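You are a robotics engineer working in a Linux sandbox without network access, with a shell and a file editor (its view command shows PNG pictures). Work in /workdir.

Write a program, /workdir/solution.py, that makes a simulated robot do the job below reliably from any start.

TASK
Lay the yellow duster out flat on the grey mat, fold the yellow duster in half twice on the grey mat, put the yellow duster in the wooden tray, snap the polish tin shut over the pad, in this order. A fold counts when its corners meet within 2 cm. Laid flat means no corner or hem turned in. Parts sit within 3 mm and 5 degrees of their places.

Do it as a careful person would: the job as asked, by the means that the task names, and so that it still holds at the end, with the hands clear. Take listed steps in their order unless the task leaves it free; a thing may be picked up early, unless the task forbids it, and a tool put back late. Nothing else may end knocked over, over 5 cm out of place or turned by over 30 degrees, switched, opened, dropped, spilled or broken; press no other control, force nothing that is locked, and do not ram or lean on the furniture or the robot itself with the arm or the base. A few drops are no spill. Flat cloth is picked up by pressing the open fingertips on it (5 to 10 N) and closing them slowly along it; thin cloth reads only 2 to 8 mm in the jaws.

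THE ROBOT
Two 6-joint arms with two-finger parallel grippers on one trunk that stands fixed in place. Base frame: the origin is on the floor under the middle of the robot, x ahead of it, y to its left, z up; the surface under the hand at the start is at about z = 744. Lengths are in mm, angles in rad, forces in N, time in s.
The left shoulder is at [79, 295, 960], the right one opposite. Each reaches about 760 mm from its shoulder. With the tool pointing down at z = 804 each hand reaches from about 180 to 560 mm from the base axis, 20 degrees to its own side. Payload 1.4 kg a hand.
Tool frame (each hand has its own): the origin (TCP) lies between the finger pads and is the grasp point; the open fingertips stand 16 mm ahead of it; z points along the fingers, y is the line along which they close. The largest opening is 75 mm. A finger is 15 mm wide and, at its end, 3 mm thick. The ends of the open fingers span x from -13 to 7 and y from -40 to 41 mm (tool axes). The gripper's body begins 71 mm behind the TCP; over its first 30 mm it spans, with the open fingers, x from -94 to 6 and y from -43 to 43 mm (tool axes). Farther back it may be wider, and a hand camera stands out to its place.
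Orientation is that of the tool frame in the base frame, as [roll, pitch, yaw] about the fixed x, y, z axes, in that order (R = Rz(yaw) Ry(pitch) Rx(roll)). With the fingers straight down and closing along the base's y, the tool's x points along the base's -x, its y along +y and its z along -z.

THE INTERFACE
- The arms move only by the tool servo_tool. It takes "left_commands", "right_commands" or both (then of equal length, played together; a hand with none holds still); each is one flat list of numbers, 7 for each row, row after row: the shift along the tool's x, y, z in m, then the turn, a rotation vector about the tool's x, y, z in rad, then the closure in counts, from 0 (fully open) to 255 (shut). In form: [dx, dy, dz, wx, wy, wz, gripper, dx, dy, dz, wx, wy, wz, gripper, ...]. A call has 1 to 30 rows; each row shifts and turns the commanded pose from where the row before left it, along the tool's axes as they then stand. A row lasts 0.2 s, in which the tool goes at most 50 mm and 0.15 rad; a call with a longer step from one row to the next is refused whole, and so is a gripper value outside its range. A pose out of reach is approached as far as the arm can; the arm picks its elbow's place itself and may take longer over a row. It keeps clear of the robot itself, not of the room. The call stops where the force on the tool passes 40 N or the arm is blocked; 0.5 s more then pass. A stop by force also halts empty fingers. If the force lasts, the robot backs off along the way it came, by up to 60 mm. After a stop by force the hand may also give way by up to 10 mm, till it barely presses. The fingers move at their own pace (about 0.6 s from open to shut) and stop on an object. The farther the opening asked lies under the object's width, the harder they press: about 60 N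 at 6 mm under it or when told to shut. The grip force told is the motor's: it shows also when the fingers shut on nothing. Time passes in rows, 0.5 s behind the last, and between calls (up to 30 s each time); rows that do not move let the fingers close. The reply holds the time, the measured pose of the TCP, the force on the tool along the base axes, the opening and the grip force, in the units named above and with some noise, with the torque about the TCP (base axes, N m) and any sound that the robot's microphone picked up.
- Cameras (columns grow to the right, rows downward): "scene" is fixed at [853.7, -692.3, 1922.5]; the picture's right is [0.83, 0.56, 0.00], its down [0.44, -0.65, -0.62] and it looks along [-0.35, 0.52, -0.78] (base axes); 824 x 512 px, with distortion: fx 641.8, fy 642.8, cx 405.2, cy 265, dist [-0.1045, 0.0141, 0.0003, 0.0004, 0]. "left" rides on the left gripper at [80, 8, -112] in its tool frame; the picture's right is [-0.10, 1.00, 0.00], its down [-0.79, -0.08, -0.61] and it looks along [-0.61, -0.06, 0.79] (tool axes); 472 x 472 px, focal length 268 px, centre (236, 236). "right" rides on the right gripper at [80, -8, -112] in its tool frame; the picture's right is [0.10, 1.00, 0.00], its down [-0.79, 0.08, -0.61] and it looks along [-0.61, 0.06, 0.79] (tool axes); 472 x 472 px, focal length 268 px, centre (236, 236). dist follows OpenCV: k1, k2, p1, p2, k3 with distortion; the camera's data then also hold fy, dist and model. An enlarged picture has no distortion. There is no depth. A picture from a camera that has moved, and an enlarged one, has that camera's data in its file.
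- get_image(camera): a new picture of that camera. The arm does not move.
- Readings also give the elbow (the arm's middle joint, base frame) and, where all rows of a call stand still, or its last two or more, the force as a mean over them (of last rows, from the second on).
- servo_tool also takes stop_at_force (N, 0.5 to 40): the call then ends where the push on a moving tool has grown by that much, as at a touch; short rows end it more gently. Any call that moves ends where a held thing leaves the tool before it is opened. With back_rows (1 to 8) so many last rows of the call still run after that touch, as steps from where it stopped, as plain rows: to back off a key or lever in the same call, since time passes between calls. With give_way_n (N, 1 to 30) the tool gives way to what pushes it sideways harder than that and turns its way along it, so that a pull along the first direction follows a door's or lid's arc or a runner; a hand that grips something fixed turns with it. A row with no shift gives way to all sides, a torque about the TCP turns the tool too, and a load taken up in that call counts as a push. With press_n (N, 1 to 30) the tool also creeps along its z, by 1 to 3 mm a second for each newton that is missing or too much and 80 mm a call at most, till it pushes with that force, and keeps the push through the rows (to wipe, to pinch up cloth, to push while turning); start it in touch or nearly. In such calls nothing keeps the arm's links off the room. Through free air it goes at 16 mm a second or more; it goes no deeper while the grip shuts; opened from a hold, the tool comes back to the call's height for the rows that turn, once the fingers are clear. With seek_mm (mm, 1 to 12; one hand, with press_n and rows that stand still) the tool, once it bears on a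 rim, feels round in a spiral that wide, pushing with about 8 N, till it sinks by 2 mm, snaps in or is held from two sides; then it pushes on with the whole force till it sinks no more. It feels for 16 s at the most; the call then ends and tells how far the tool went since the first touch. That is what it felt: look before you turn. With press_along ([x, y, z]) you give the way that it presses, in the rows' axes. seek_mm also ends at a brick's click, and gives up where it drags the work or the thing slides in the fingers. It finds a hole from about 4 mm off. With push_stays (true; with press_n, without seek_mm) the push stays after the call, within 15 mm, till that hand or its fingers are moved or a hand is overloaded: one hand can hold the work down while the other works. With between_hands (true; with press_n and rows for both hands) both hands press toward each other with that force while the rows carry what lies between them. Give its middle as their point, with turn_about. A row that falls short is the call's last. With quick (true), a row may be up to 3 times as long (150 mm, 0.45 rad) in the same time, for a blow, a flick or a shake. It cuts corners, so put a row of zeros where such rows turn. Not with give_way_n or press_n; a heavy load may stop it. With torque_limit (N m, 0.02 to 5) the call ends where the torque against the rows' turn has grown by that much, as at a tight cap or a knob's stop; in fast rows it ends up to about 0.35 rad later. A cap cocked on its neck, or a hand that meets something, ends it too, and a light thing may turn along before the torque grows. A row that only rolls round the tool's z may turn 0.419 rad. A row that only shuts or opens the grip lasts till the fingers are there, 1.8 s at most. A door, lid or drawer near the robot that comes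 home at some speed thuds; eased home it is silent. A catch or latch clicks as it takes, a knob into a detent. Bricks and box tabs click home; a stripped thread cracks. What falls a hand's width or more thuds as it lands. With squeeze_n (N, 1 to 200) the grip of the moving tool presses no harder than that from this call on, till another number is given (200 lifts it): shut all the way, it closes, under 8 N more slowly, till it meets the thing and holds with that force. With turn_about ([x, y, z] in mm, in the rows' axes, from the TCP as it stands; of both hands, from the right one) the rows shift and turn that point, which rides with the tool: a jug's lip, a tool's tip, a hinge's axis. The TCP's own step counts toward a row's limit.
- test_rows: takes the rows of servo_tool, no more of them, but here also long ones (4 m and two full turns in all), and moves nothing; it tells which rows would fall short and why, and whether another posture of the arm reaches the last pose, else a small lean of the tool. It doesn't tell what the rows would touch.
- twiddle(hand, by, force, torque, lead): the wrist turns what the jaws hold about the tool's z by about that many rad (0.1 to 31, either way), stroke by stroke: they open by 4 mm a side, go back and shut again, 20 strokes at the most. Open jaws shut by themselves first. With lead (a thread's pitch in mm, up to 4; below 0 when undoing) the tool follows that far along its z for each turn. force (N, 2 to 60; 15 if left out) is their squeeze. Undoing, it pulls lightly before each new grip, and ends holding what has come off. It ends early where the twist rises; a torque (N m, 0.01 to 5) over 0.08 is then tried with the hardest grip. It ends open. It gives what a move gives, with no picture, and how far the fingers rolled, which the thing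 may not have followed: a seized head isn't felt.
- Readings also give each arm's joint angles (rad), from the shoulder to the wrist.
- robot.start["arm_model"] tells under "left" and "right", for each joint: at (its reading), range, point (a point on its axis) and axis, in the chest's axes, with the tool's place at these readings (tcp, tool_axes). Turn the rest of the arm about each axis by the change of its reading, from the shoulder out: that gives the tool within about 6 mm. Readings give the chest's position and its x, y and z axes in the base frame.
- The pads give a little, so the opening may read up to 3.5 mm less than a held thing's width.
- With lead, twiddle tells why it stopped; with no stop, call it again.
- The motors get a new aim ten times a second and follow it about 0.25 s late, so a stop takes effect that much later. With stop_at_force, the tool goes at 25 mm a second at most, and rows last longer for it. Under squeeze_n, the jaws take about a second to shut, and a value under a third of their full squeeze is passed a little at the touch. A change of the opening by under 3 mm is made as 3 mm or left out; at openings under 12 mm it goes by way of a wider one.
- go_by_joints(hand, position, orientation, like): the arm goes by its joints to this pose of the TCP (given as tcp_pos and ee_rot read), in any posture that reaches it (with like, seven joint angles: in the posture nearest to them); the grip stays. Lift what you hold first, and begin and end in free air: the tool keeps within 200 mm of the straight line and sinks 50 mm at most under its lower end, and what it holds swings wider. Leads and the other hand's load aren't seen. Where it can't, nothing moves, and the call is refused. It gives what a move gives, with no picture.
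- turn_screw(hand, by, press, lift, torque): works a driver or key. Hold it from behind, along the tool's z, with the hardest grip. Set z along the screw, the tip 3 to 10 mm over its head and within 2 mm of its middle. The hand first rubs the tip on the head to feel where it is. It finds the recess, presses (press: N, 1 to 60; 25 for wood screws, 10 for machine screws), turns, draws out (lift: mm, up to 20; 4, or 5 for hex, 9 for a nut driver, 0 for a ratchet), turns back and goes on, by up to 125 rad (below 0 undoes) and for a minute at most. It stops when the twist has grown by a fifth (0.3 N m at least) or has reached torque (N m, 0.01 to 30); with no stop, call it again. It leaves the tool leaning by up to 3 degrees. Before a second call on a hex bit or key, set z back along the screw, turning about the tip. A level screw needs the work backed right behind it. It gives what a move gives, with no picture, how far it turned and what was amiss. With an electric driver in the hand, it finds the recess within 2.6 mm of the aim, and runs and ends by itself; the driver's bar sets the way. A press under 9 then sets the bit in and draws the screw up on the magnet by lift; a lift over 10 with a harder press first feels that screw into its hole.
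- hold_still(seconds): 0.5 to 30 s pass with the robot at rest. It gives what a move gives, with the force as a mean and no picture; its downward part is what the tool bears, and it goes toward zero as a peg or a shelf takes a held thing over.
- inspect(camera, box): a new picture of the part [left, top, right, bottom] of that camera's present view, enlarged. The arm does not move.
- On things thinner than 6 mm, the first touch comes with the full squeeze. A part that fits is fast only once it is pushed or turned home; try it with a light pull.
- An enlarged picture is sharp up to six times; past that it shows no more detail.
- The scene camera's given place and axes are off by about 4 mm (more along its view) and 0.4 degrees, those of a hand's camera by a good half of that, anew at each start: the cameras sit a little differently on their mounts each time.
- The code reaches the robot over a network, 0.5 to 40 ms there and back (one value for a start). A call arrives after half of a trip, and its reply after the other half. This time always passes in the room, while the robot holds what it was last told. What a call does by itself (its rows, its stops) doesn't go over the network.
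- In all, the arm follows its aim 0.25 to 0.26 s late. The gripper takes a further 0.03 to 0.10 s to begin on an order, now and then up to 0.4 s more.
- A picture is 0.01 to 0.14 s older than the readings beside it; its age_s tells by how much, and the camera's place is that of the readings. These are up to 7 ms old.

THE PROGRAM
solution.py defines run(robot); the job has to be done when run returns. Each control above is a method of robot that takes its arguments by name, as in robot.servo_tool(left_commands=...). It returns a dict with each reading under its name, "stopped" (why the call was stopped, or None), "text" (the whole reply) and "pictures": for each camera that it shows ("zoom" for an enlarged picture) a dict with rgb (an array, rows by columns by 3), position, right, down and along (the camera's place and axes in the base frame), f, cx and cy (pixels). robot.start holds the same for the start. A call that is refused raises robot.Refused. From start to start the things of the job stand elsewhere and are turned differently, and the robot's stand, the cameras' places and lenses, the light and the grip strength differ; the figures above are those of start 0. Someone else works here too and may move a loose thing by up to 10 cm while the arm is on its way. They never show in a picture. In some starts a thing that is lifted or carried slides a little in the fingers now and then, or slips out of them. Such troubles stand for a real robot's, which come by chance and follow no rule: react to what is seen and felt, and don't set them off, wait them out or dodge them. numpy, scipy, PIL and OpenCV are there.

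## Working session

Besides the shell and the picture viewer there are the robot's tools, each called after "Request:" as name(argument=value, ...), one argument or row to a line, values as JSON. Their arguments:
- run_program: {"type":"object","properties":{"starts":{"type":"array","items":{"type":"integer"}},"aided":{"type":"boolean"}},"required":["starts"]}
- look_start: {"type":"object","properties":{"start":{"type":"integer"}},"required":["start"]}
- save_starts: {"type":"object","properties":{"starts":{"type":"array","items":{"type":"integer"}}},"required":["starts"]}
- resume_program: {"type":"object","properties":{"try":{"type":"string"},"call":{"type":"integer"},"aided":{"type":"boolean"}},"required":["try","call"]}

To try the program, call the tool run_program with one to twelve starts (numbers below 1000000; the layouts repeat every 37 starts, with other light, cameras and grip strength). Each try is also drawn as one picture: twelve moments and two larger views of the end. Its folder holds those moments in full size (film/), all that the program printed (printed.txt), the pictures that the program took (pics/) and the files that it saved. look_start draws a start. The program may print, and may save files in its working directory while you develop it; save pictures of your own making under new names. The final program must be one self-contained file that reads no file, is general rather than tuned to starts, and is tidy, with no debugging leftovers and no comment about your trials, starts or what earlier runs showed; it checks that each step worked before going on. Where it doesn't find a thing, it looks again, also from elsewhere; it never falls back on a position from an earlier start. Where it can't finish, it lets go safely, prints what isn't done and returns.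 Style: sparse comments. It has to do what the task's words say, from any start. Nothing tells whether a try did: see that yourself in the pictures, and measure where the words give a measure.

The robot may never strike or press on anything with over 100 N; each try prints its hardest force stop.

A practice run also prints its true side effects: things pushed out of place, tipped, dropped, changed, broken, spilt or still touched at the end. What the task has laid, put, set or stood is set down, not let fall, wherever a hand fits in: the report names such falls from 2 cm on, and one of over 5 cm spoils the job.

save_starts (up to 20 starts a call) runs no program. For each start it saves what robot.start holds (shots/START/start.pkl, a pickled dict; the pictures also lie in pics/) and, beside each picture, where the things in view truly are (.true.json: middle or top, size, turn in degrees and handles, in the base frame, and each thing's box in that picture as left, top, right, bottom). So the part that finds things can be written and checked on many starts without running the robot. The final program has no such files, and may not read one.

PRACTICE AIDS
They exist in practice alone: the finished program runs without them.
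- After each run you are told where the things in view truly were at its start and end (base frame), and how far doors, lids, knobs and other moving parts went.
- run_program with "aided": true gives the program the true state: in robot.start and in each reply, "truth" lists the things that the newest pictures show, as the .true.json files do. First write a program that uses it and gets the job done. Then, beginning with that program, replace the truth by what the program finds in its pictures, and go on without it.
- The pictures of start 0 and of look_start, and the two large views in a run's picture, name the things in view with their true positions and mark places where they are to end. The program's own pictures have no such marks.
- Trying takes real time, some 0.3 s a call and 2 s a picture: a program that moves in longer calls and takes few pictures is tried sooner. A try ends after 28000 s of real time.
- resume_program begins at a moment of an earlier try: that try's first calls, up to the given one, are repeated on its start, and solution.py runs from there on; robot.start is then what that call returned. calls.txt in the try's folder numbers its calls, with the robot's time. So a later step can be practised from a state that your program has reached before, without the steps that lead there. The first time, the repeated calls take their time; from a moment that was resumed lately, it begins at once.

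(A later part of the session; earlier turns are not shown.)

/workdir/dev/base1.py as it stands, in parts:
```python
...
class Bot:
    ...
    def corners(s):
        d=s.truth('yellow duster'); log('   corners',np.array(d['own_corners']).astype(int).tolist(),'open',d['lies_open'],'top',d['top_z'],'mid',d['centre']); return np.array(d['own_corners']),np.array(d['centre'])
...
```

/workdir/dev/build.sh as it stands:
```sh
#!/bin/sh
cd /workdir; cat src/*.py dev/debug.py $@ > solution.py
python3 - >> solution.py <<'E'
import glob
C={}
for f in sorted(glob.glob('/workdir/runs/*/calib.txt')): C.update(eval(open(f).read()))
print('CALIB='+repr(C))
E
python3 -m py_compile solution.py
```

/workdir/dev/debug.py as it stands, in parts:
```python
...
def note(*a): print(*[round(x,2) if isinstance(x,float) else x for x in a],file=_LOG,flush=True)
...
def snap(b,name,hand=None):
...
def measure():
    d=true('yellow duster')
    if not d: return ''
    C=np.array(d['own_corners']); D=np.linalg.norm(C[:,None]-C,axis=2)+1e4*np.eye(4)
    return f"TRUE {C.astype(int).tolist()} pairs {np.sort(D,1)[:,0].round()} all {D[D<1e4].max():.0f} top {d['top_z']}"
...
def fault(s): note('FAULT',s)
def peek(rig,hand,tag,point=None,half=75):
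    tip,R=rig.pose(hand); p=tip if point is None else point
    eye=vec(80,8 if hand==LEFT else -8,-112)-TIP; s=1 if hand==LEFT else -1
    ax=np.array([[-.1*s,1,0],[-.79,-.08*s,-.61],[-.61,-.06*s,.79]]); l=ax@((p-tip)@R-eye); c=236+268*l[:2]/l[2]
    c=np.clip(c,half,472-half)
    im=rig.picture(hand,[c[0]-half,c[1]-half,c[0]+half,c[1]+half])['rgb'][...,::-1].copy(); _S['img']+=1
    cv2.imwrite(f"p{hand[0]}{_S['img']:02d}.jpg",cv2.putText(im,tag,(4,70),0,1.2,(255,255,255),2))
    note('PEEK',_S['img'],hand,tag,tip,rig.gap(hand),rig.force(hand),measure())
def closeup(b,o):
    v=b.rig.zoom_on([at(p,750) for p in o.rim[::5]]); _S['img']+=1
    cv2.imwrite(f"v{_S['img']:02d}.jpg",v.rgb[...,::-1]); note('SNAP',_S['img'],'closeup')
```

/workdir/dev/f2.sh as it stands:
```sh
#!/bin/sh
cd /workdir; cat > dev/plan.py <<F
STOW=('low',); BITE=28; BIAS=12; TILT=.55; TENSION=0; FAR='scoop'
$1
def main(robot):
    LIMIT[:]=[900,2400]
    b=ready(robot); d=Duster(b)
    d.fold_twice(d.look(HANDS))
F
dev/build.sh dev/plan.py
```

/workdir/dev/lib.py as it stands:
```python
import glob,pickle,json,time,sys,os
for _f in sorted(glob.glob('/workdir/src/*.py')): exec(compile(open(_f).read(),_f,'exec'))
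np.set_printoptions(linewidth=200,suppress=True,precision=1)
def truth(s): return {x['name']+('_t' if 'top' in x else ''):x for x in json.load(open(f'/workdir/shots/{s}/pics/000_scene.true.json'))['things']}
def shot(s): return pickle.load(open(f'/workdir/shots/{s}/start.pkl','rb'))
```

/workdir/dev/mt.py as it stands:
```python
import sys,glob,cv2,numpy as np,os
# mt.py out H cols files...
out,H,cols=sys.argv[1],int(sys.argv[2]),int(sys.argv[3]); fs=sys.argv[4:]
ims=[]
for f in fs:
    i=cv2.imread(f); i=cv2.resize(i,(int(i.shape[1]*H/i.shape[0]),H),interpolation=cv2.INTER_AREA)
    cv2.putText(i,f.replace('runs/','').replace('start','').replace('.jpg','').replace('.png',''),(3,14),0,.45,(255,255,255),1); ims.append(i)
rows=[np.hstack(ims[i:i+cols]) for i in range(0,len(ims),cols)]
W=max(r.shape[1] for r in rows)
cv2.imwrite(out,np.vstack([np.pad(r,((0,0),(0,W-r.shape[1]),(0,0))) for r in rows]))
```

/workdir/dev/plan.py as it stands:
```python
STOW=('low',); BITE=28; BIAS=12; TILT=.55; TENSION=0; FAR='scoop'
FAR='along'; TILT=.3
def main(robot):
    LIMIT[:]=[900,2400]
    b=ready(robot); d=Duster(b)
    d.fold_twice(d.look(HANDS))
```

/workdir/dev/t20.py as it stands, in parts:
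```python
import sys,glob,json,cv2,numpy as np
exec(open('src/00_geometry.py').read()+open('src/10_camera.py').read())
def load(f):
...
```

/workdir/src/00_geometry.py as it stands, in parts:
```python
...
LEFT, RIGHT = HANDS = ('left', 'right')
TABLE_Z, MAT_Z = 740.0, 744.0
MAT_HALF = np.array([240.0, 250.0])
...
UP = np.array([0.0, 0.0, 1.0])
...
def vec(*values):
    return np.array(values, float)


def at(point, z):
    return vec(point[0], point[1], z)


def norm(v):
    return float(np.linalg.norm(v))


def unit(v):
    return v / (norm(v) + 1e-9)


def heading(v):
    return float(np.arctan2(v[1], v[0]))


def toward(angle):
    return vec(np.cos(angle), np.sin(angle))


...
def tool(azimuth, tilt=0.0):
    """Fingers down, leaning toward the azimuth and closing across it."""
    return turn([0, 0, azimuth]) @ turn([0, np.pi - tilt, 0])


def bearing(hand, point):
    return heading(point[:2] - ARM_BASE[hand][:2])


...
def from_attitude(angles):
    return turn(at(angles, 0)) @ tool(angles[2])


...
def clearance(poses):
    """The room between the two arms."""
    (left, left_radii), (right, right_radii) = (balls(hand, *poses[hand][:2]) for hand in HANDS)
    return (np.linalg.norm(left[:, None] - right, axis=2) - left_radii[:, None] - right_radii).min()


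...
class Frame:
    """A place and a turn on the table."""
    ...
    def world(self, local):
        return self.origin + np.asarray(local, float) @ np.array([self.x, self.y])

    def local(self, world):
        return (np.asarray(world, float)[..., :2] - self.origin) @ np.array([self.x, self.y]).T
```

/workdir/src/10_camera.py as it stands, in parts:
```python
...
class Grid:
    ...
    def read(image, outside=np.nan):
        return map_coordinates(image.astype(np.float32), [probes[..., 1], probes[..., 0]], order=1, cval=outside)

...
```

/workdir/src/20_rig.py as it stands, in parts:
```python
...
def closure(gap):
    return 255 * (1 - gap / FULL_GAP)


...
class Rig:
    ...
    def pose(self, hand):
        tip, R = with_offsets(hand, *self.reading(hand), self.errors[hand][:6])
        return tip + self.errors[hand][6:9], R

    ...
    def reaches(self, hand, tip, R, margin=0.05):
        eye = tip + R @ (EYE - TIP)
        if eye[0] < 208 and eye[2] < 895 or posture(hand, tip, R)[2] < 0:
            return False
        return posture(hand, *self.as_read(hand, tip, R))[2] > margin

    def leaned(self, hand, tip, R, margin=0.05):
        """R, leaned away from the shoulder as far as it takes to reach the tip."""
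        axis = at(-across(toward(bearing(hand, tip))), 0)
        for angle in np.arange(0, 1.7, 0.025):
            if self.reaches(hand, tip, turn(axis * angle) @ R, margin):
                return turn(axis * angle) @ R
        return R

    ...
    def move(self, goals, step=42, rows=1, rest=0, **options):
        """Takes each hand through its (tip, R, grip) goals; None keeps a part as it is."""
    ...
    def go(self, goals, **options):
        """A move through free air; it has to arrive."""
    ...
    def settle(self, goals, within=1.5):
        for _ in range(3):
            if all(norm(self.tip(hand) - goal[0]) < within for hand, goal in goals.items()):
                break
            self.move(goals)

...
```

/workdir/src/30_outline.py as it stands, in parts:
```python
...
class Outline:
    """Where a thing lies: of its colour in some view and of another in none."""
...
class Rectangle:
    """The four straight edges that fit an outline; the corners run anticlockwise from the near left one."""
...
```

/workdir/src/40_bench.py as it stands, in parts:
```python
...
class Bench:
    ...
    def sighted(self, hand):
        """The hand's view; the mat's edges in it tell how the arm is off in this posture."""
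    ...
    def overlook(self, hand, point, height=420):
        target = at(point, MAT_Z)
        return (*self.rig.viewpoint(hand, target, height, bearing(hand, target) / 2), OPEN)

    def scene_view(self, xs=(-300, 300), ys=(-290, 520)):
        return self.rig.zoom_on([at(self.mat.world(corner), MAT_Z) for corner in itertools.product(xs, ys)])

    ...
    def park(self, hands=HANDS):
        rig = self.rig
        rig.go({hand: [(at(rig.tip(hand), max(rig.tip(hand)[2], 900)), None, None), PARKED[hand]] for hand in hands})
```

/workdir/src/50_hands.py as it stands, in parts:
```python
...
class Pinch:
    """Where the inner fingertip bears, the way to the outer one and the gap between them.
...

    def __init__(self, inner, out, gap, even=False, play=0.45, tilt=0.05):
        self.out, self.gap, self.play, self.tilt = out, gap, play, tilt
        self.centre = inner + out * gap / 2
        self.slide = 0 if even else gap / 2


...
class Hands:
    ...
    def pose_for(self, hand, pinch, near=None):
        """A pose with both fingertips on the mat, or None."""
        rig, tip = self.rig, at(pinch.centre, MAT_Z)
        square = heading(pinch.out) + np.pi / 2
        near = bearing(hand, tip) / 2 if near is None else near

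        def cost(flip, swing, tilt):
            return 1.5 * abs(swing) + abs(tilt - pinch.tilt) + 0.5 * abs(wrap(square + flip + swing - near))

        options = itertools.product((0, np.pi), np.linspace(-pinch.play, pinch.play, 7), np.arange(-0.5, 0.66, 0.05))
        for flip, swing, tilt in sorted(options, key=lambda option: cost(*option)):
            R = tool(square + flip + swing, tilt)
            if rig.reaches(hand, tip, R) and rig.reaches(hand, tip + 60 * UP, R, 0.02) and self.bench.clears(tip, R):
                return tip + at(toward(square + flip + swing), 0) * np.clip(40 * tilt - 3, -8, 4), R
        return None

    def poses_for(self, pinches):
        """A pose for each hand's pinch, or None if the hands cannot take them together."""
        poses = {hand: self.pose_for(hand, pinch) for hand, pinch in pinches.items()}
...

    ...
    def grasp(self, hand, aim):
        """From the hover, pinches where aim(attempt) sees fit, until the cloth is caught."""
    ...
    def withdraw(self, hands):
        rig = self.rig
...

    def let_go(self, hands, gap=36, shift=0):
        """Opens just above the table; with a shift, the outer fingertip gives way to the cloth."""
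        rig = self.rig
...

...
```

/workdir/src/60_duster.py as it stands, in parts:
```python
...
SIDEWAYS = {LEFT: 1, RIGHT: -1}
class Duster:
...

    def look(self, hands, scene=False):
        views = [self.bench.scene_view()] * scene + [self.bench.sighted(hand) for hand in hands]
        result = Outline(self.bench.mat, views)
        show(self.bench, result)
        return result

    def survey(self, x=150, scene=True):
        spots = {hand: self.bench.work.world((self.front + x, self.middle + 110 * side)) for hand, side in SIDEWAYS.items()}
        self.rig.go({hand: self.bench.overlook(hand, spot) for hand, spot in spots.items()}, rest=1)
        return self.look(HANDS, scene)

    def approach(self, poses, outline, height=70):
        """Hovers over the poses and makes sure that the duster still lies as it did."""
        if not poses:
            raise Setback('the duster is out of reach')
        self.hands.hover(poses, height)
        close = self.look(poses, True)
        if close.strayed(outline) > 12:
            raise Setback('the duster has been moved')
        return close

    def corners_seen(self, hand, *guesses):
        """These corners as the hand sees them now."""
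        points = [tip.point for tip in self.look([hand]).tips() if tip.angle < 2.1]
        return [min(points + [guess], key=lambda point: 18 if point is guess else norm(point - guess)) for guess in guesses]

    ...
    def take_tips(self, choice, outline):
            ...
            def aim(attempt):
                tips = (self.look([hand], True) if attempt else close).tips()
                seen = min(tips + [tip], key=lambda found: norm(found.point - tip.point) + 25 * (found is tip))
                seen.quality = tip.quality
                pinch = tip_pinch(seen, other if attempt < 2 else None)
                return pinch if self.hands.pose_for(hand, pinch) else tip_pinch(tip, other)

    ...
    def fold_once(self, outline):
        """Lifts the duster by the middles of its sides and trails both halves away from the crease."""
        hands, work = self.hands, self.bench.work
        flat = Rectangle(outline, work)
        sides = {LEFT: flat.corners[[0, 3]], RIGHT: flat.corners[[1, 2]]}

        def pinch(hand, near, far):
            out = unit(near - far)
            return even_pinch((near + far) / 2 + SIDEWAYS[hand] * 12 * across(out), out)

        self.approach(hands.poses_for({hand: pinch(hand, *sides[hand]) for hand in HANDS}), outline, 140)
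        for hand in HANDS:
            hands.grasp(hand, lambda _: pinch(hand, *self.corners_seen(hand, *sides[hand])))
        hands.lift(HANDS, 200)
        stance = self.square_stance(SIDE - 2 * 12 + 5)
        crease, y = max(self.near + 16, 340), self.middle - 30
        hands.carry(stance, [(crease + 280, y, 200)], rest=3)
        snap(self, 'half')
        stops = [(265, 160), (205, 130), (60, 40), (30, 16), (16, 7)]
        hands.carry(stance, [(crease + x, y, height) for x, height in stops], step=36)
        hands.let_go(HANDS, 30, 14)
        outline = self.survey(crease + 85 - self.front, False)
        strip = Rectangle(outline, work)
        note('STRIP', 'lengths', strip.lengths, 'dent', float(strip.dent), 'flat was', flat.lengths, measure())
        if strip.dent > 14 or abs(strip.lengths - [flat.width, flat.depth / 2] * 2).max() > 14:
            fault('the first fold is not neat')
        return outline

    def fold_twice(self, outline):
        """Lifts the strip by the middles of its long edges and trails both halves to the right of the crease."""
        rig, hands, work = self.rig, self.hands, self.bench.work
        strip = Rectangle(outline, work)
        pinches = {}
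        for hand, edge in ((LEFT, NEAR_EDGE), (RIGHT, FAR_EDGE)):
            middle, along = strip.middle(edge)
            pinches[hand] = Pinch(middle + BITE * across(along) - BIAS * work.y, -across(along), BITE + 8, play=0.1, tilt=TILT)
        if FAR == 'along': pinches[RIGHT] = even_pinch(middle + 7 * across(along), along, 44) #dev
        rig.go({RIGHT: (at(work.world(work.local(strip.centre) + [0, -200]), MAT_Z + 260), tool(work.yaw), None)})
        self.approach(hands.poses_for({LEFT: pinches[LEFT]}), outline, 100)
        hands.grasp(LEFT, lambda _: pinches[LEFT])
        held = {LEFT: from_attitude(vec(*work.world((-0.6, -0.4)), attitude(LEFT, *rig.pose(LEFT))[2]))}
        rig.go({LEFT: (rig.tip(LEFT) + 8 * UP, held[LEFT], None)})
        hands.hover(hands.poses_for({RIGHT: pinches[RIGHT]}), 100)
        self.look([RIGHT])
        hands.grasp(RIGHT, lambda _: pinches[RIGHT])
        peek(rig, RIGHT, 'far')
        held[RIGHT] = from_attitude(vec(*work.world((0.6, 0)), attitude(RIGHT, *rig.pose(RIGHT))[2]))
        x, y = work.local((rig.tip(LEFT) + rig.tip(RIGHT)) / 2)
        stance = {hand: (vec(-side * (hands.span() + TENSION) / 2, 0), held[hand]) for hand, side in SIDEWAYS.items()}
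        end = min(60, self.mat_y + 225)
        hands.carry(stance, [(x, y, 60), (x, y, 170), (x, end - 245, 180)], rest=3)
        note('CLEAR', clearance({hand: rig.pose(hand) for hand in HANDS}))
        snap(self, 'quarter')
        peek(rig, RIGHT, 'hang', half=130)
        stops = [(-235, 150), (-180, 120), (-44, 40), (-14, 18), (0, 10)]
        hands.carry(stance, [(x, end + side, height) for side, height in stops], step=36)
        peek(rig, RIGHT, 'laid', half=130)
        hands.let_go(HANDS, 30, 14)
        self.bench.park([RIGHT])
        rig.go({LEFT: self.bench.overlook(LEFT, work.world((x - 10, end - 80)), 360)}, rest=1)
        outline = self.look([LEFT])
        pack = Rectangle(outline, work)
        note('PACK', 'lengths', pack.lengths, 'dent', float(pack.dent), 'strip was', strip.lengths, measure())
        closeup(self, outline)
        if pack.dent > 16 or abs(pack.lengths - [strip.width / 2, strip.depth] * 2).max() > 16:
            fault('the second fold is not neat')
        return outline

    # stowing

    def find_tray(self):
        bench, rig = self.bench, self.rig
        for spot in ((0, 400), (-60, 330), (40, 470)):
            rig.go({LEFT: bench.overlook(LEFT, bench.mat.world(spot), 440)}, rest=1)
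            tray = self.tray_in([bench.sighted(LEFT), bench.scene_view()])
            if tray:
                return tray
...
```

View /workdir/view/a.jpg

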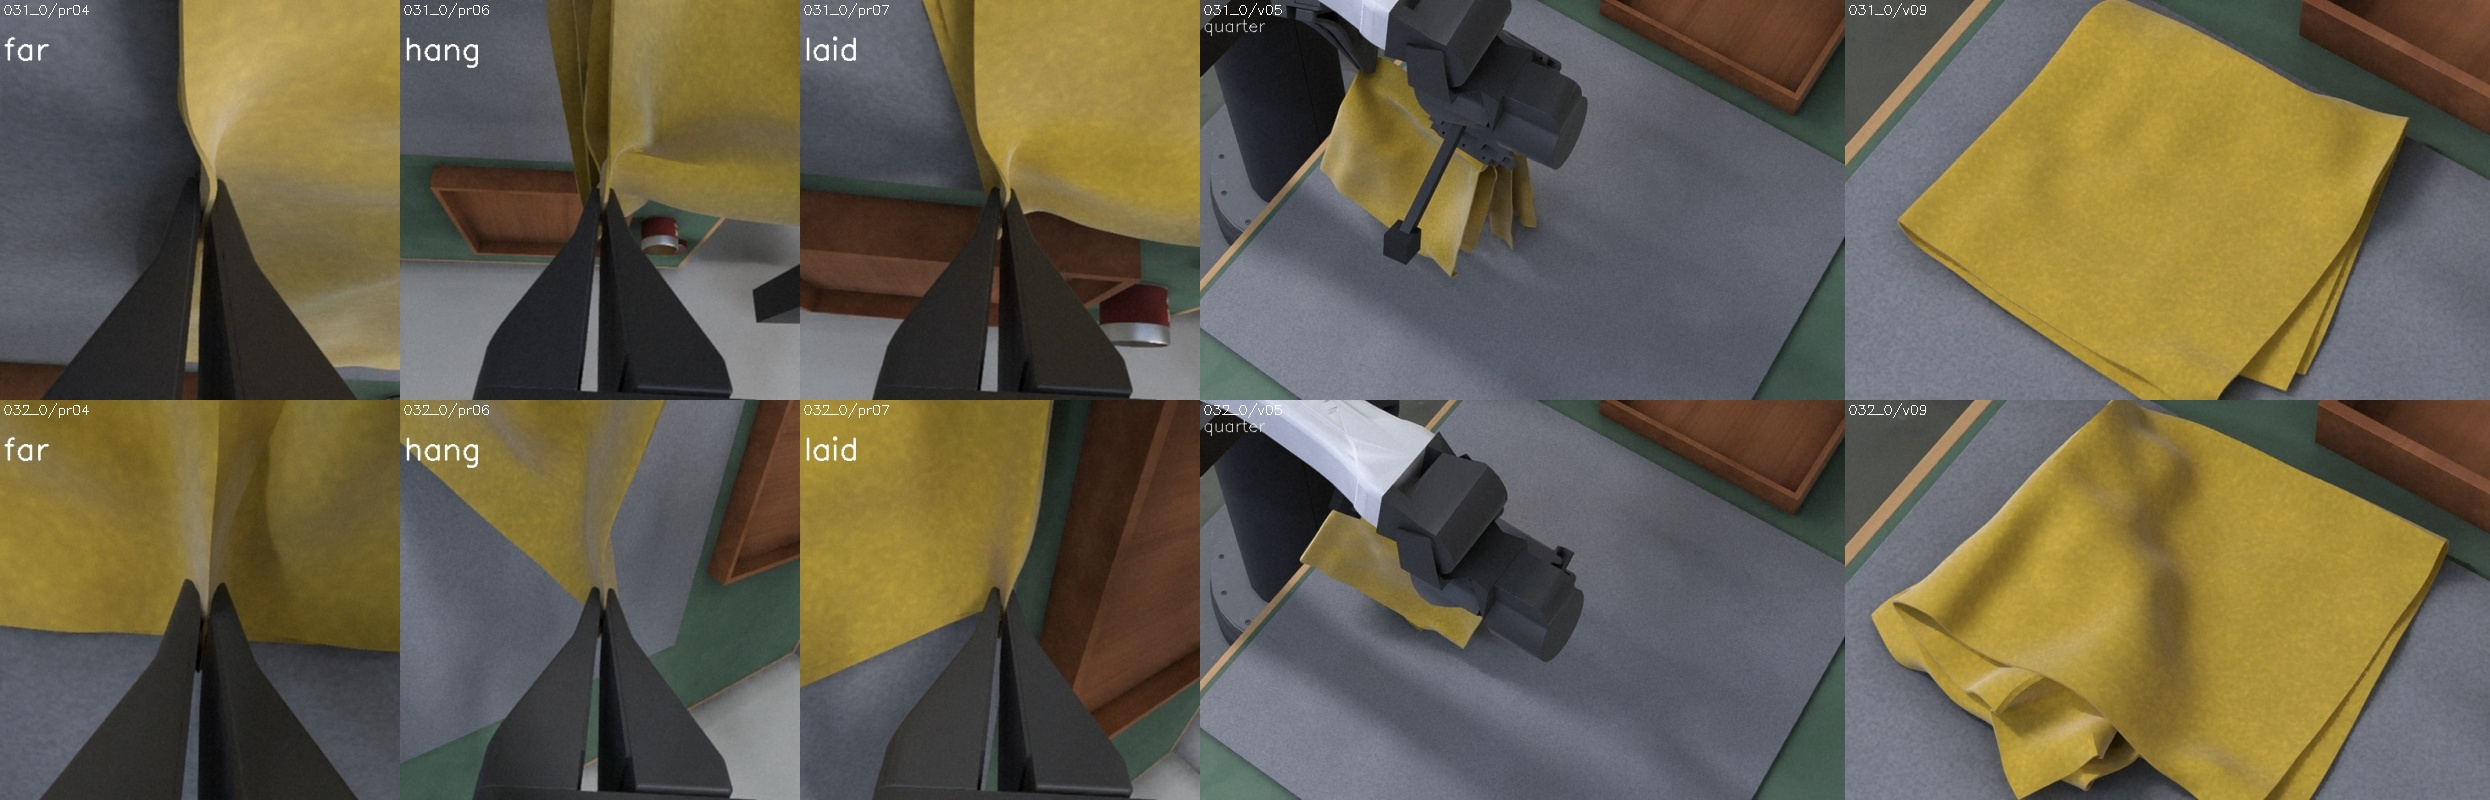

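```bash
cd /workdir && cat > dev/t22.py <<'E'
exec(open('dev/lib.py').read())
class Z(Rig):
    def __init__(s): s.errors={h:np.zeros(15) for h in HANDS}
rig=Z()
for xn,end in ((340,40),(371,11),(321,11)):
  print('crease',xn,'end',end)
  for name,L,R in (('a',(-.6,-.4,-1.75),(.5,0,2.0)),('b',(-.4,-.4,-1.75),(.3,0,2.0)),('c',(-.45,-.45,-.8),(.3,-.1,1.6)),('d',(-.4,-.3,-2.2),(.3,0,2.0)),('e',(-.35,-.35,-1.6),(.4,0,1.7)),('pick',(-.35,-.35,-.79),(.25,-.25,.79))):
    out=[]
    for dy,h in ((-15,0),(-10,100),(26,220),(10,160),(-74,105),(-134,40),(-159,10)):
        P={}
        for hand,x,A in ((LEFT,xn+18,L),(RIGHT,xn+156,R)):
            tip=vec(x,end+dy,744+h); P[hand]=(tip,rig.leaned(hand,tip,from_attitude(vec(*A))))
        out.append(f"{clearance(P):4.0f}({np.arccos(-P[LEFT][1][2,2]):.2f},{np.arccos(-P[RIGHT][1][2,2]):.2f}{'' if all(rig.reaches(h,*P[h]) for h in P) else '!'})")
    print(name,*out)
E
python3 dev/t22.py
```

```text
crease 340 end 40
a   48(0.72,0.50)   48(0.72,0.50)   37(0.72,0.63)   44(0.72,0.53)   48(0.72,0.50)   48(0.72,0.50)   48(0.72,0.50)
b   40(0.57,0.30)   35(0.57,0.33)   14(0.57,0.54)   26(0.57,0.41)   40(0.57,0.30)   40(0.57,0.30)   40(0.57,0.30)
c   15(0.64,0.32)   13(0.64,0.34)   -6(0.64,0.57)    3(0.64,0.45)   15(0.64,0.32)   15(0.64,0.32)   15(0.64,0.32)
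d   44(0.50,0.30)   41(0.50,0.33)   20(0.50,0.54)   32(0.50,0.41)   44(0.50,0.30)   44(0.50,0.30)   44(0.50,0.30)
e   41(0.49,0.40)   38(0.49,0.42)   17(0.49,0.61)   27(0.49,0.51)   41(0.49,0.40)   41(0.49,0.40)   41(0.49,0.40)
pick   10(0.49,0.35)   10(0.49,0.35)   -5(0.49,0.60)    4(0.49,0.48)   10(0.49,0.35)   10(0.49,0.35)   10(0.49,0.35)
crease 371 end 11
a   48(0.72,0.50)   48(0.72,0.50)   34(0.72,0.64)   42(0.72,0.55)   48(0.72,0.50)   48(0.72,0.50)   48(0.72,0.50)
b   40(0.57,0.30)   32(0.57,0.35)   10(0.57,0.55)   20(0.57,0.44)   40(0.57,0.30)   40(0.57,0.30)   40(0.57,0.30)
c   15(0.64,0.32)   10(0.64,0.36)   -9(0.64,0.59)   -0(0.64,0.47)   15(0.64,0.32)   15(0.64,0.32)   15(0.64,0.32)
d   44(0.50,0.30)   38(0.50,0.35)   16(0.50,0.55)   27(0.50,0.44)   44(0.50,0.30)   44(0.50,0.30)   44(0.50,0.30)
e   41(0.49,0.40)   33(0.49,0.44)   11(0.49,0.64)   23(0.49,0.52)   41(0.49,0.40)   41(0.49,0.40)   41(0.49,0.40)
pick   10(0.49,0.35)   10(0.49,0.40)   -9(0.49,0.63)    1(0.49,0.50)   10(0.49,0.35)   10(0.49,0.35)   10(0.49,0.35)
crease 321 end 11
a   48(0.72,0.50)   48(0.72,0.50)   44(0.72,0.53)   48(0.72,0.50)   48(0.72,0.50)   48(0.72,0.50)   48(0.72,0.50)
b   40(0.57,0.30)   40(0.57,0.30)   24(0.57,0.43)   35(0.57,0.33)   40(0.57,0.30)   40(0.57,0.30)   40(0.57,0.30)
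c   15(0.64,0.32)   15(0.64,0.32)    1(0.64,0.47)   13(0.64,0.34)   15(0.64,0.32)   15(0.64,0.32)   15(0.64,0.32)
d   44(0.50,0.30)   44(0.50,0.30)   30(0.50,0.43)   41(0.50,0.33)   44(0.50,0.30)   44(0.50,0.30)   44(0.50,0.30)
e   41(0.49,0.40)   41(0.49,0.40)   25(0.49,0.53)   38(0.49,0.42)   41(0.49,0.40)   41(0.49,0.40)   41(0.49,0.40)
pick   10(0.49,0.35)   10(0.49,0.35)    2(0.49,0.50)   10(0.49,0.35)   10(0.49,0.35)   10(0.49,0.35)   10(0.49,0.35)
```

```bash
cd /workdir && python3 - <<'E'
exec(open('dev/lib.py').read())
for s in range(37):
    p=shot(s)['pictures']['scene']; t=truth(s); m=t['grey mat_t']['top']
    d=np.array(p['position'])-vec(m[0]-20,-150,744)
    print(s,np.round(p['position']),'az %.0f el %.0f dist %.0f f %.0f'%(np.degrees(heading(d)),np.degrees(np.arcsin(d[2]/norm(d))),norm(d),p['f']),end=' | ' if s%2==0 else '\n')
E
```

```text
0 [ 854. -692. 1922.] az -59 el 62 dist 1338 f 642 | 1 [ 912. -842. 1853.] az -64 el 55 dist 1350 f 642
2 [ 801. -511. 1583.] az -53 el 62 dist 954 f 584 | 3 [ 822. -590. 1958.] az -52 el 65 dist 1337 f 642
4 [  583. -1126.  1614.] az -87 el 42 dist 1308 f 642 | 5 [  541. -1030.  1628.] az -86 el 45 dist 1249 f 642
6 [ 812.  349. 1646.] az 56 el 56 dist 1085 f 464 | 7 [ 779. -750. 1466.] az -71 el 49 dist 960 f 585
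8 [  667. -1089.  1567.] az -81 el 41 dist 1256 f 642 | 9 [ 787.  434. 1668.] az 62 el 54 dist 1136 f 454
10 [ 684. -733. 1462.] az -66 el 48 dist 961 f 560 | 11 [ 494. -800. 1356.] az -88 el 43 dist 893 f 572
12 [ 847. -421. 1637.] az -40 el 65 dist 987 f 574 | 13 [ 803. -392. 1660.] az -36 el 66 dist 1003 f 550
14 [ 793. -554. 1605.] az -56 el 61 dist 988 f 569 | 15 [ 742. -476. 1619.] az -51 el 64 dist 971 f 620
16 [ 928. -366. 1640.] az -32 el 65 dist 987 f 524 | 17 [ 535. -845. 1424.] az -89 el 44 dist 972 f 534
18 [ 646. -580. 1680.] az -81 el 65 dist 1032 f 505 | 19 [ 577. -547. 1623.] az -90 el 66 dist 964 f 513
20 [ 691. -533. 1657.] az -67 el 65 dist 1004 f 530 | 21 [ 424. -727. 1508.] az -100 el 53 dist 963 f 539
22 [ 661. -602. 1475.] az -68 el 56 dist 879 f 610 | 23 [ 678. -802. 1441.] az -81 el 47 dist 959 f 564
24 [ 802. -472. 1618.] az -45 el 62 dist 987 f 568 | 25 [ 743. -491. 1624.] az -57 el 65 dist 968 f 575
26 [ 825. -988. 1550.] az -67 el 42 dist 1214 f 642 | 27 [ 706. -679. 1568.] az -71 el 56 dist 996 f 531
28 [ 349. -679. 1565.] az -86 el 57 dist 977 f 557 | 29 [ 564. -743. 1368.] az -77 el 46 dist 872 f 576
30 [ 743. -569. 1593.] az -57 el 60 dist 984 f 642 | 31 [ 808. -395. 1680.] az -46 el 70 dist 995 f 584
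32 [ 748. -515. 1684.] az -59 el 66 dist 1033 f 557 | 33 [ 857. -492. 1652.] az -46 el 62 dist 1025 f 568
34 [ 832. -353. 1664.] az -38 el 70 dist 976 f 558 | 35 [ 598. -721. 1555.] az -88 el 55 dist 992 f 532
36 [ 816. -429. 1604.] az -39 el 63 dist 967 f 642 | 
```

```bash
cd /workdir && cp src/60_duster.py dev/60_creaselift.txt && python3 - <<'E'
p='src/60_duster.py'; s=open(p).read()
a=s.index("    def fold_twice"); b=s.index("    # stowing")
s=s[:a]+'''    def fold_twice(self, outline):
        """Takes the strip's left corners, draws it toward them and lays them on its right corners."""
        rig, hands, work = self.rig, self.hands, self.bench.work
        strip = Rectangle(outline, work)
        frame = Frame((0, 0), strip.yaw)

        def pinch(hand, corner):
            return Pinch(corner + BITE * frame.world(unit(vec(SIDEWAYS[hand], -1))),
                         frame.world(unit(vec(-SIDEWAYS[hand], 1))), BITE + 8, play=0.1, tilt=0.3)

        def held(*attitudes):
            return {hand: from_attitude(vec(*work.world((x, y)), work.yaw + azimuth)) for hand, (x, y, azimuth) in zip(HANDS, attitudes)}

        def carry(tips, attitudes, stops):
            hands.carry({hand: (work.local(tips[hand]), attitudes[hand]) for hand in tips}, stops, step=36, rest=2)

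        raised, low = held((-0.6, -0.45, -1.6), (0.5, 0, 1.9)), held((-0.35, -0.35, -1.75), (0.3, 0, 1.9))
        rig.go({RIGHT: (at(work.world(work.local(strip.centre) + [0, -150]), MAT_Z + 260), tool(work.yaw), None)})
        for hand, corner in zip(HANDS, strip.corners[[0, 3]]):
            self.approach(hands.poses_for({hand: pinch(hand, corner)}), outline, 60)
            hands.grasp(hand, lambda _: pinch(hand, *self.corners_seen(hand, corner)))
            peek(rig, hand, 'nip')
            if hand == LEFT:
                rig.go({LEFT: (rig.tip(LEFT) + 10 * UP, raised[LEFT], None)})
        note('CLEAR', clearance({hand: rig.pose(hand) for hand in HANDS}))
        tips = {hand: rig.tip(hand)[:2] for hand in HANDS}
        drag = min(self.mat_y + 240, 30) - work.local(strip.centre)[1]
        carry(tips, raised, [(0, -5, 70), (0, drag - 133, 220), (0, drag - 150, 165)])
        note('CLEAR', clearance({hand: rig.pose(hand) for hand in HANDS}))
        snap(self, 'dragged')
        guesses = strip.corners[[1, 2]] + drag * work.y
        ends = self.corners_seen('scene', *guesses)
        note('ENDS guessed', guesses.ravel(), 'seen', np.ravel(ends), measure())
        tips = {hand: end + LAND * frame.world(unit(vec(side, 1))) for end, (hand, side) in zip(ends, SIDEWAYS.items())}
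        carry(tips, low, [(0, 85, 105), (0, 22, 42), (0, 0, 13)])
        rig.settle({hand: (at(tips[hand], MAT_Z + 11), None, None) for hand in HANDS})
        for hand in HANDS: peek(rig, hand, 'laid', half=130)
        hands.let_go(HANDS, 26, 0)
        self.bench.park([RIGHT])
        rig.go({LEFT: self.bench.overlook(LEFT, np.mean(ends, 0) + 90 * work.y, 360)}, rest=1)
        outline = self.look([LEFT])
        pack = Rectangle(outline, work)
        note('PACK', 'lengths', pack.lengths, 'dent', float(pack.dent), 'strip was', strip.lengths, measure())
        closeup(self, outline)
        if pack.dent > 16 or abs(pack.lengths - [strip.width / 2, strip.depth] * 2).max() > 16:
            fault('the second fold is not neat')
        return outline

'''+s[b:]
s=s.replace('''    def look(self, hands, scene=False):
        views = [self.bench.scene_view()] * scene + [self.bench.sighted(hand) for hand in hands]
        result = Outline(self.bench.mat, views)
''','''    def look(self, *cameras):
        bench = self.bench
        result = Outline(bench.mat, [bench.scene_view() if camera == SCENE else bench.sighted(camera) for camera in cameras])
''')
s=s.replace("def survey(self, x=150, scene=True):","def survey(self, x=150):").replace("return self.look(HANDS, scene)","return self.look(SCENE, *HANDS)")
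s=s.replace("self.look(poses, True)","self.look(SCENE, *poses)").replace("self.look([hand], True)","self.look(SCENE, hand)").replace("self.look([hand])","self.look(hand)").replace("self.look([LEFT])","self.look(LEFT)").replace("self.front, False)","self.front)")
s=s.replace("def corners_seen(self, hand, *guesses):","def corners_seen(self, camera, *guesses):").replace("as the hand sees them now","as the camera sees them now").replace("for tip in self.look(hand).tips() if tip.angle < 2.1","for tip in self.look(camera).tips() if tip.angle < 2.1").replace("corners_seen('scene'","corners_seen(SCENE")
open(p,'w').write(s)
import re
for p in ('src/20_rig.py','src/40_bench.py'):
    s=open(p).read(); s=s.replace("'scene'","SCENE"); open(p,'w').write(s)
p='src/00_geometry.py'; s=open(p).read(); s=s.replace("TABLE_Z, MAT_Z =","SCENE = 'scene'\nTABLE_Z, MAT_Z =",1); open(p,'w').write(s)
E
sed -i 's/d.look(HANDS)/d.look(*HANDS)/; s/BIAS=12;/LAND=24;/' dev/f2.sh; dev/f2.sh ""
```

```text
(no output)
```

Request:
resume_program(
  try="028_start0",
  call=135,
  aided=true,
)

```text
start 0: the program ran to its end; ended at 170 s after 17 calls; force stops 0; side effects: wax cloth is still touched; picture: runs/033_start0/film.png
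truly, at the start (base frame, mm): yellow duster middle [376.0, 24.0, 762.0], its own corners [[350.0, 71.0, 746.0], [274.0, -15.0, 731.0], [392.0, 24.0, 775.0], [497.0, 88.0, 741.0]], 29% lying open; grey mat top [545.0, -175.0, 744.0], turned -90.0 degrees; wooden tray top [560.0, 220.0, 746.0], turned -90.0 degrees; polish tin middle [387.0, 241.0, 763.0], turned -81.0 degrees; round pad middle [351.0, 147.0, 748.0], turned 101.0 degrees; polish tin lid middle [346.0, 335.0, 746.0], turned -28.0 degrees; wooden tray middle [560.0, 220.0, 755.0], turned -90.0 degrees
truly, at the end (base frame, mm): yellow duster middle [430.0, -133.0, 748.0], its own corners [[516.0, 34.0, 753.0], [518.0, 37.0, 745.0], [496.0, -317.0, 745.0], [496.0, -307.0, 747.0]], 48% lying open; grey mat top [545.0, -175.0, 744.0], turned -90.0 degrees; wooden tray top [560.0, 220.0, 746.0], turned -90.0 degrees; polish tin middle [387.0, 241.0, 763.0], turned -81.0 degrees; round pad middle [351.0, 147.0, 748.0], turned 101.0 degrees; polish tin lid middle [346.0, 335.0, 746.0], turned -28.0 degrees; wooden tray middle [560.0, 220.0, 755.0], turned -90.0 degrees; left chest side middle [545.0, -555.0, 813.0], turned -90.0 degrees; chest partition middle [545.0, -615.0, 796.0], turned -90.0 degrees; chest cover board middle [395.0, -615.0, 757.0], turned -90.0 degrees; chest backboard middle [626.0, -615.0, 789.0], turned -90.0 degrees; board holder middle [570.0, -615.0, 751.0], turned -90.0 degrees
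Traceback (most recent call last):
  File "solution.py", line 1567, in run
    try: main(Spy(robot))
         ~~~~^^^^^^^^^^^^
  File "solution.py", line 1615, in main
    d.fold_twice(d.look(*HANDS))
    ~~~~~~~~~~~~^^^^^^^^^^^^^^^^
  File "solution.py", line 1216, in fold_twice
    self.approach(hands.poses_for({hand: pinch(hand, corner)}), outline, 60)
    ~~~~~~~~~~~~~^^^^^^^^^^^^^^^^^^^^^^^^^^^^^^^^^^^^^^^^^^^^^^^^^^^^^^^^^^^
  File "solution.py", line 1001, in approach
    raise Setback('the duster is out of reach')
<run_path>.Setback: the duster is out of reach
```

```bash
cd /workdir && cat > dev/pf.sh <<'E'
#!/bin/sh
cd /workdir; for r in $@; do grep -E "NIP|PEEK|SNAP.*corners|PACK|CLEAR|ENDS|STRIP|STOWED|short|Setback|Error" runs/${r}/log.txt | cut -c1-250; done; python3 dev/mt.py view/a.jpg 340 6 $(for r in $@; do ls runs/${r}/p[lr][0-9]*.jpg; grep ^SNAP runs/${r}/log.txt | awk -v r=$r '{printf "runs/%s/v%02d.jpg\n",r,$2}'; done)
E
chmod +x dev/pf.sh; dev/pf.sh 033_start0
```

```text
NIP left => 2.5 at [370.6  31. ] err [-1.   0.8  5.4] att [ 11.6 -12.7  42.5]
PEEK 4 left nip [379.7  20.6 749.7] 2.5 [-2.6  1.5  9.7] TRUE [[526, 26, 752], [527, 29, 745], [512, -328, 745], [512, -319, 747]] pairs [8. 8. 9. 9.] all 357 top 758.0
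    raise Setback('the duster is out of reach')
<run_path>.Setback: the duster is out of reach
```

View /workdir/view/a.jpg

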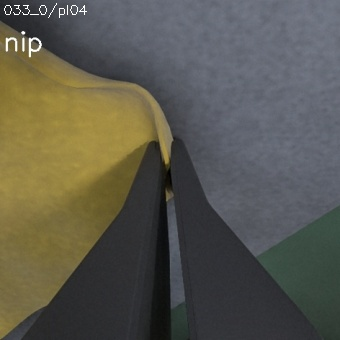

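```bash
cd /workdir && python3 - <<'E'
p='src/50_hands.py'; s=open(p).read()
s=s.replace("play=0.45, tilt=0.05):\n        self.out, self.gap, self.play, self.tilt = out, gap, play, tilt","play=0.45, facing=None):\n        self.out, self.gap, self.play, self.facing = out, gap, play, facing")
s=s.replace("abs(tilt - pinch.tilt)","abs(tilt - 0.05)")
s=s.replace("        near = bearing(hand, tip) / 2 if near is None else near\n","        near = next(azimuth for azimuth in (near, pinch.facing, bearing(hand, tip) / 2) if azimuth is not None)\n")
open(p,'w').write(s)
p='src/60_duster.py'; s=open(p).read()
s=s.replace('''            return Pinch(corner + BITE * frame.world(unit(vec(SIDEWAYS[hand], -1))),
                         frame.world(unit(vec(-SIDEWAYS[hand], 1))), BITE + 8, play=0.1, tilt=0.3)
''','''            inner, facing, out = {LEFT: ((21, -21), -2.36, 2.36), RIGHT: ((-10, -BITE), 0.3, 1.87)}[hand]
            return Pinch(corner + frame.world(inner), toward(strip.yaw + out), 36, play=0.05, facing=strip.yaw + facing)
''')
s=s.replace("raised, low = held((-0.6, -0.45, -1.6), (0.5, 0, 1.9)), held((-0.35, -0.35, -1.75), (0.3, 0, 1.9))","raised, low = held((-0.55, -0.5, -2.2), (0.5, -0.1, 0.3)), held((-0.45, -0.45, -2.2), (0.1, 0, 0.15))")
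s=s.replace("tips = {hand: end + LAND * frame.world(unit(vec(side, 1))) for end, (hand, side) in zip(ends, SIDEWAYS.items())}","tips = {hand: end + frame.world(inset) for hand, end, inset in zip(HANDS, ends, ((18, 18), (-12, LAND)))}")
open(p,'w').write(s)
E
sed -i 's/for name,L,R in .*/for name,L,R in (("up",(-.55,-.5,-2.2),(.5,-.1,.3)),("low",(-.45,-.45,-2.2),(.1,0,.15)),("pick",(-.55,-.5,-2.2),(.1,-.33,.3)),("low2",(-.35,-.35,-2.2),(.1,0,.3)),("up2",(-.6,-.6,-2.2),(.6,0,.3))):/; s/xn+156/xn+162/' dev/t22.py; python3 dev/t22.py; dev/f2.sh "BITE=26; LAND=22"
```

```text
crease 340 end 40
up   73(0.74,0.51)   73(0.74,0.51)   61(0.74,0.72)   66(0.74,0.61)   73(0.74,0.51)   73(0.74,0.51)   73(0.74,0.51)
low   36(0.64,0.30)   32(0.64,0.37)   26(0.64,0.62)   28(0.64,0.49)   38(0.64,0.24)   51(0.64,0.11)   54(0.64,0.10)
pick   28(0.74,0.34)   26(0.74,0.39)   11(0.74,0.63)   20(0.74,0.49)   28(0.74,0.34)   28(0.74,0.34)   28(0.74,0.34)
low2   28(0.49,0.30)   24(0.49,0.37)   23(0.49,0.62)   22(0.49,0.49)   28(0.49,0.27)   42(0.49,0.11)   44(0.49,0.10)
up2   90(0.85,0.60)   87(0.85,0.63)   78(0.85,0.80)   82(0.85,0.70)   90(0.85,0.60)   90(0.85,0.60)   90(0.85,0.60)
crease 371 end 11
up   73(0.74,0.51)   68(0.74,0.56)   57(0.74,0.75)   62(0.74,0.65)   73(0.74,0.51)   73(0.74,0.51)   73(0.74,0.51)
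low   31(0.64,0.34)   27(0.64,0.41)   20(0.64,0.64)   24(0.64,0.51)   31(0.64,0.31)   43(0.64,0.16)   45(0.64,0.14)
pick   28(0.74,0.34)   24(0.74,0.42)    7(0.74,0.66)   17(0.74,0.51)   28(0.74,0.34)   28(0.74,0.34)   28(0.74,0.34)
low2   23(0.49,0.34)   20(0.49,0.41)   20(0.49,0.66)   19(0.49,0.51)   22(0.49,0.31)   34(0.49,0.16)   36(0.49,0.14)
up2   85(0.85,0.64)   83(0.85,0.67)   74(0.85,0.85)   78(0.85,0.75)   85(0.85,0.64)   90(0.85,0.60)   90(0.85,0.60)
crease 321 end 11
up   73(0.74,0.51)   73(0.74,0.51)   66(0.74,0.61)   73(0.74,0.51)   73(0.74,0.51)   73(0.74,0.51)   73(0.74,0.51)
low   45(0.64,0.18)   39(0.64,0.25)   28(0.64,0.49)   32(0.64,0.37)   46(0.64,0.15)   54(0.64,0.10)   54(0.64,0.10)
pick   28(0.74,0.34)   28(0.74,0.34)   18(0.74,0.51)   26(0.74,0.39)   28(0.74,0.34)   28(0.74,0.34)   28(0.74,0.34)
low2   36(0.49,0.18)   29(0.49,0.27)   22(0.49,0.52)   25(0.49,0.37)   37(0.49,0.15)   44(0.49,0.10)   44(0.49,0.10)
up2   90(0.85,0.60)   90(0.85,0.60)   82(0.85,0.70)   88(0.85,0.62)   90(0.85,0.60)   90(0.85,0.60)   90(0.85,0.60)
```

Request:
resume_program(
  try="028_start0",
  call=135,
  aided=true,
)

```text
start 0: the program ran to its end; ended at 200 s after 46 calls; force stops 0; side effects: none; picture: runs/034_start0/film.png
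truly, at the start (base frame, mm): yellow duster middle [376.0, 24.0, 762.0], its own corners [[350.0, 71.0, 746.0], [274.0, -15.0, 731.0], [392.0, 24.0, 775.0], [497.0, 88.0, 741.0]], 29% lying open; grey mat top [545.0, -175.0, 744.0], turned -90.0 degrees; wooden tray top [560.0, 220.0, 746.0], turned -90.0 degrees; polish tin middle [387.0, 241.0, 763.0], turned -81.0 degrees; round pad middle [351.0, 147.0, 748.0], turned 101.0 degrees; polish tin lid middle [346.0, 335.0, 746.0], turned -28.0 degrees; wooden tray middle [560.0, 220.0, 755.0], turned -90.0 degrees
truly, at the end (base frame, mm): yellow duster middle [426.0, -81.0, 748.0], its own corners [[507.0, -177.0, 752.0], [512.0, -147.0, 758.0], [516.0, -152.0, 745.0], [514.0, -152.0, 747.0]], 27% lying open; grey mat top [545.0, -175.0, 744.0], turned -90.0 degrees; wooden tray top [560.0, 220.0, 746.0], turned -90.0 degrees; polish tin middle [387.0, 241.0, 763.0], turned -81.0 degrees; round pad middle [351.0, 147.0, 748.0], turned 101.0 degrees; polish tin lid middle [346.0, 335.0, 746.0], turned -28.0 degrees; left chest side middle [545.0, -555.0, 813.0], turned -90.0 degrees; wooden tray middle [560.0, 220.0, 755.0], turned -90.0 degrees; chest cover board middle [395.0, -615.0, 757.0], turned -90.0 degrees; chest partition middle [545.0, -615.0, 796.0], turned -90.0 degrees
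```

```bash
cd /workdir && dev/pf.sh 034_start0
```

```text
NIP left => 2.6 at [365.5  23.4] err [0.2 1.7 4.1] att [  -1.9    2.1 -137.3]
PEEK 4 left nip [376.7  14.3 748.2] 2.6 [-2.9  2.1 10.1] TRUE [[517, 31, 751], [518, 34, 745], [511, -322, 745], [510, -312, 747]] pairs [ 7.  7. 10. 10.] all 356 top 759.0
NIP right => 4.8 at [521.6  21.6] err [-0.7 -1.2 -0.9] att [  5.1 -19.4  14.6]
PEEK 7 right nip [526.8   9.3 744.6] 4.8 [-0.6  2.  10.3] TRUE [[512, 15, 760], [523, 17, 750], [515, -317, 745], [514, -308, 747]] pairs [15. 15.  9.  9.] all 334 top 763.0
CLEAR 23.18
CLEAR 67.13
SNAP 8 dragged corners [[512, 35, 915], [522, 44, 908], [515, -152, 745], [513, -143, 747]] open 0.31 top 917.0 [379.5  44.  907.2] [526.9  37.  903.4]
ENDS guessed [ 347.1 -144.8  523.5 -150.6] seen [ 347.1 -144.8  521.  -155.2] TRUE [[512, 35, 915], [522, 44, 908], [515, -152, 745], [513, -143, 747]] pairs [15. 15.  9.  9.] all 255 top 917.0
PEEK 10 left laid [ 367.5 -128.5  757.2] 2.6 [-1.2  1.1  6.5] TRUE [[500, -129, 770], [509, -126, 757], [515, -153, 745], [513, -152, 747]] pairs [16. 16.  3.  3.] all 38 top 778.0
PEEK 11 right laid [ 510.1 -132.9  754.7] 2.0 [0.2 0.9 1.6] TRUE [[500, -129, 770], [509, -126, 757], [515, -153, 745], [513, -152, 747]] pairs [16. 16.  3.  3.] all 38 top 778.0
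PACK lengths [174.9 174.8 194.5 184.5] dent 12.52 strip was [356.6 176.5 352.6 172.5] TRUE [[507, -177, 752], [512, -147, 758], [516, -152, 745], [514, -152, 747]] pairs [26. 12.  3.  3.] all 31 top 763.0
```

View /workdir/view/a.jpg

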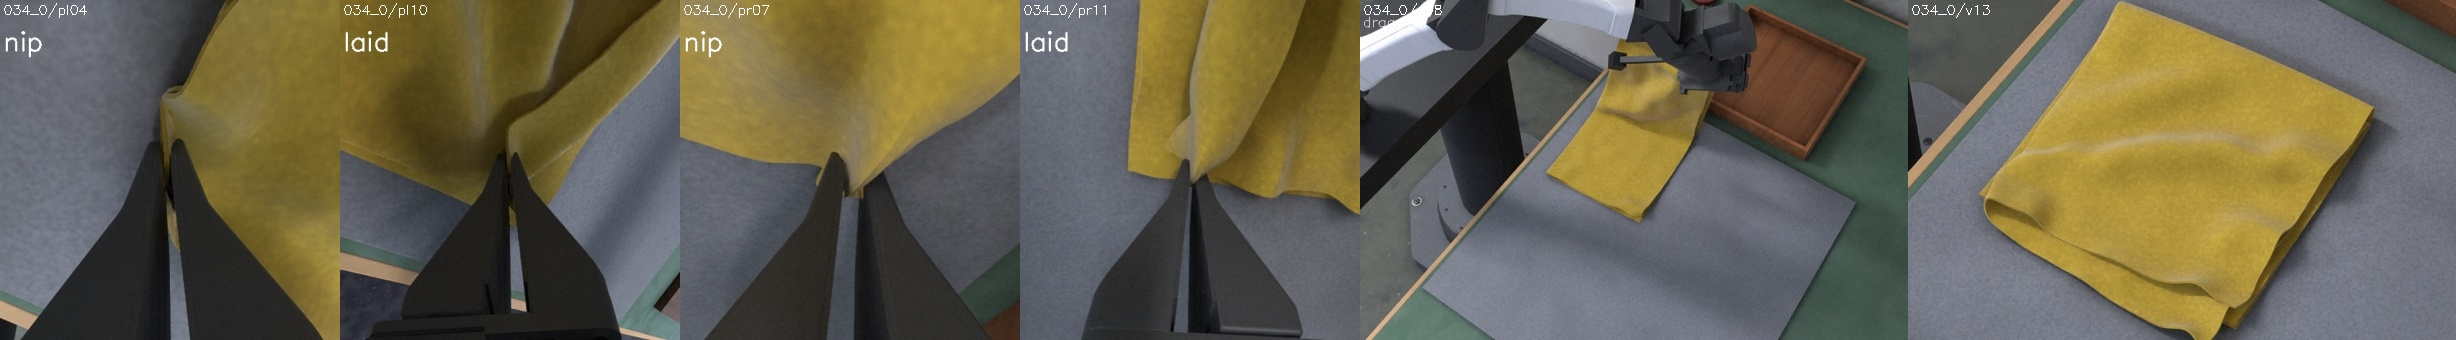

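```bash
cd /workdir && python3 - <<'E'
p='src/60_duster.py'; s=open(p).read()
s=s.replace('''            return Pinch(corner + frame.world(inner), toward(strip.yaw + out), 36, play=0.05, facing=strip.yaw + facing)
''','''            p = Pinch(corner + frame.world(inner), toward(strip.yaw + out), 32 if hand == RIGHT else 36, play=0.05, facing=strip.yaw + facing)
            p.slide += EXTRA
            return p
''')
s=s.replace('''        hands.let_go(HANDS, 26, 0)
''','''        rig.move({hand: (None, None, closure(20)) for hand in HANDS}, rows=2)
        rig.move({hand: (rig.tip(hand) - at(SWEEP * frame.y, 0), None, closure(30)) for hand in HANDS}, rows=4)
        peek(rig, RIGHT, 'swept', half=130)
        hands.withdraw(HANDS)
''').replace("for hand in HANDS: peek(rig, hand, 'laid', half=130)","peek(rig, RIGHT, 'laid', half=130)").replace("            peek(rig, hand, 'nip')\n","            if hand == RIGHT: peek(rig, hand, 'nip')\n").replace("        snap(self, 'dragged')\n","")
open(p,'w').write(s)
E
dev/f2.sh "BITE=20; LAND=28; EXTRA=3; SWEEP=35"
```

```text
(no output)
```

Request:
resume_program(
  try="028_start0",
  call=135,
  aided=true,
)

```text
start 0: the program ran to its end; ended at 201 s after 45 calls; force stops 0; side effects: none; picture: runs/035_start0/film.png
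truly, at the start (base frame, mm): yellow duster middle [376.0, 24.0, 762.0], its own corners [[350.0, 71.0, 746.0], [274.0, -15.0, 731.0], [392.0, 24.0, 775.0], [497.0, 88.0, 741.0]], 29% lying open; grey mat top [545.0, -175.0, 744.0], turned -90.0 degrees; wooden tray top [560.0, 220.0, 746.0], turned -90.0 degrees; polish tin middle [387.0, 241.0, 763.0], turned -81.0 degrees; round pad middle [351.0, 147.0, 748.0], turned 101.0 degrees; polish tin lid middle [346.0, 335.0, 746.0], turned -28.0 degrees; wooden tray middle [560.0, 220.0, 755.0], turned -90.0 degrees
truly, at the end (base frame, mm): yellow duster middle [400.0, -78.0, 750.0], its own corners [[503.0, -164.0, 760.0], [309.0, 12.0, 751.0], [498.0, -168.0, 745.0], [496.0, -163.0, 747.0]], 28% lying open; grey mat top [545.0, -175.0, 744.0], turned -90.0 degrees; wooden tray top [560.0, 220.0, 746.0], turned -90.0 degrees; polish tin middle [387.0, 241.0, 763.0], turned -81.0 degrees; round pad middle [351.0, 147.0, 748.0], turned 101.0 degrees; polish tin lid middle [346.0, 335.0, 746.0], turned -28.0 degrees; left chest side middle [545.0, -555.0, 813.0], turned -90.0 degrees; wooden tray middle [560.0, 220.0, 755.0], turned -90.0 degrees; chest cover board middle [395.0, -615.0, 757.0], turned -90.0 degrees; chest partition middle [545.0, -615.0, 796.0], turned -90.0 degrees
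```

```bash
cd /workdir && dev/f2.sh "BITE=26; LAND=32; EXTRA=4; SWEEP=45"
```

```text
(no output)
```

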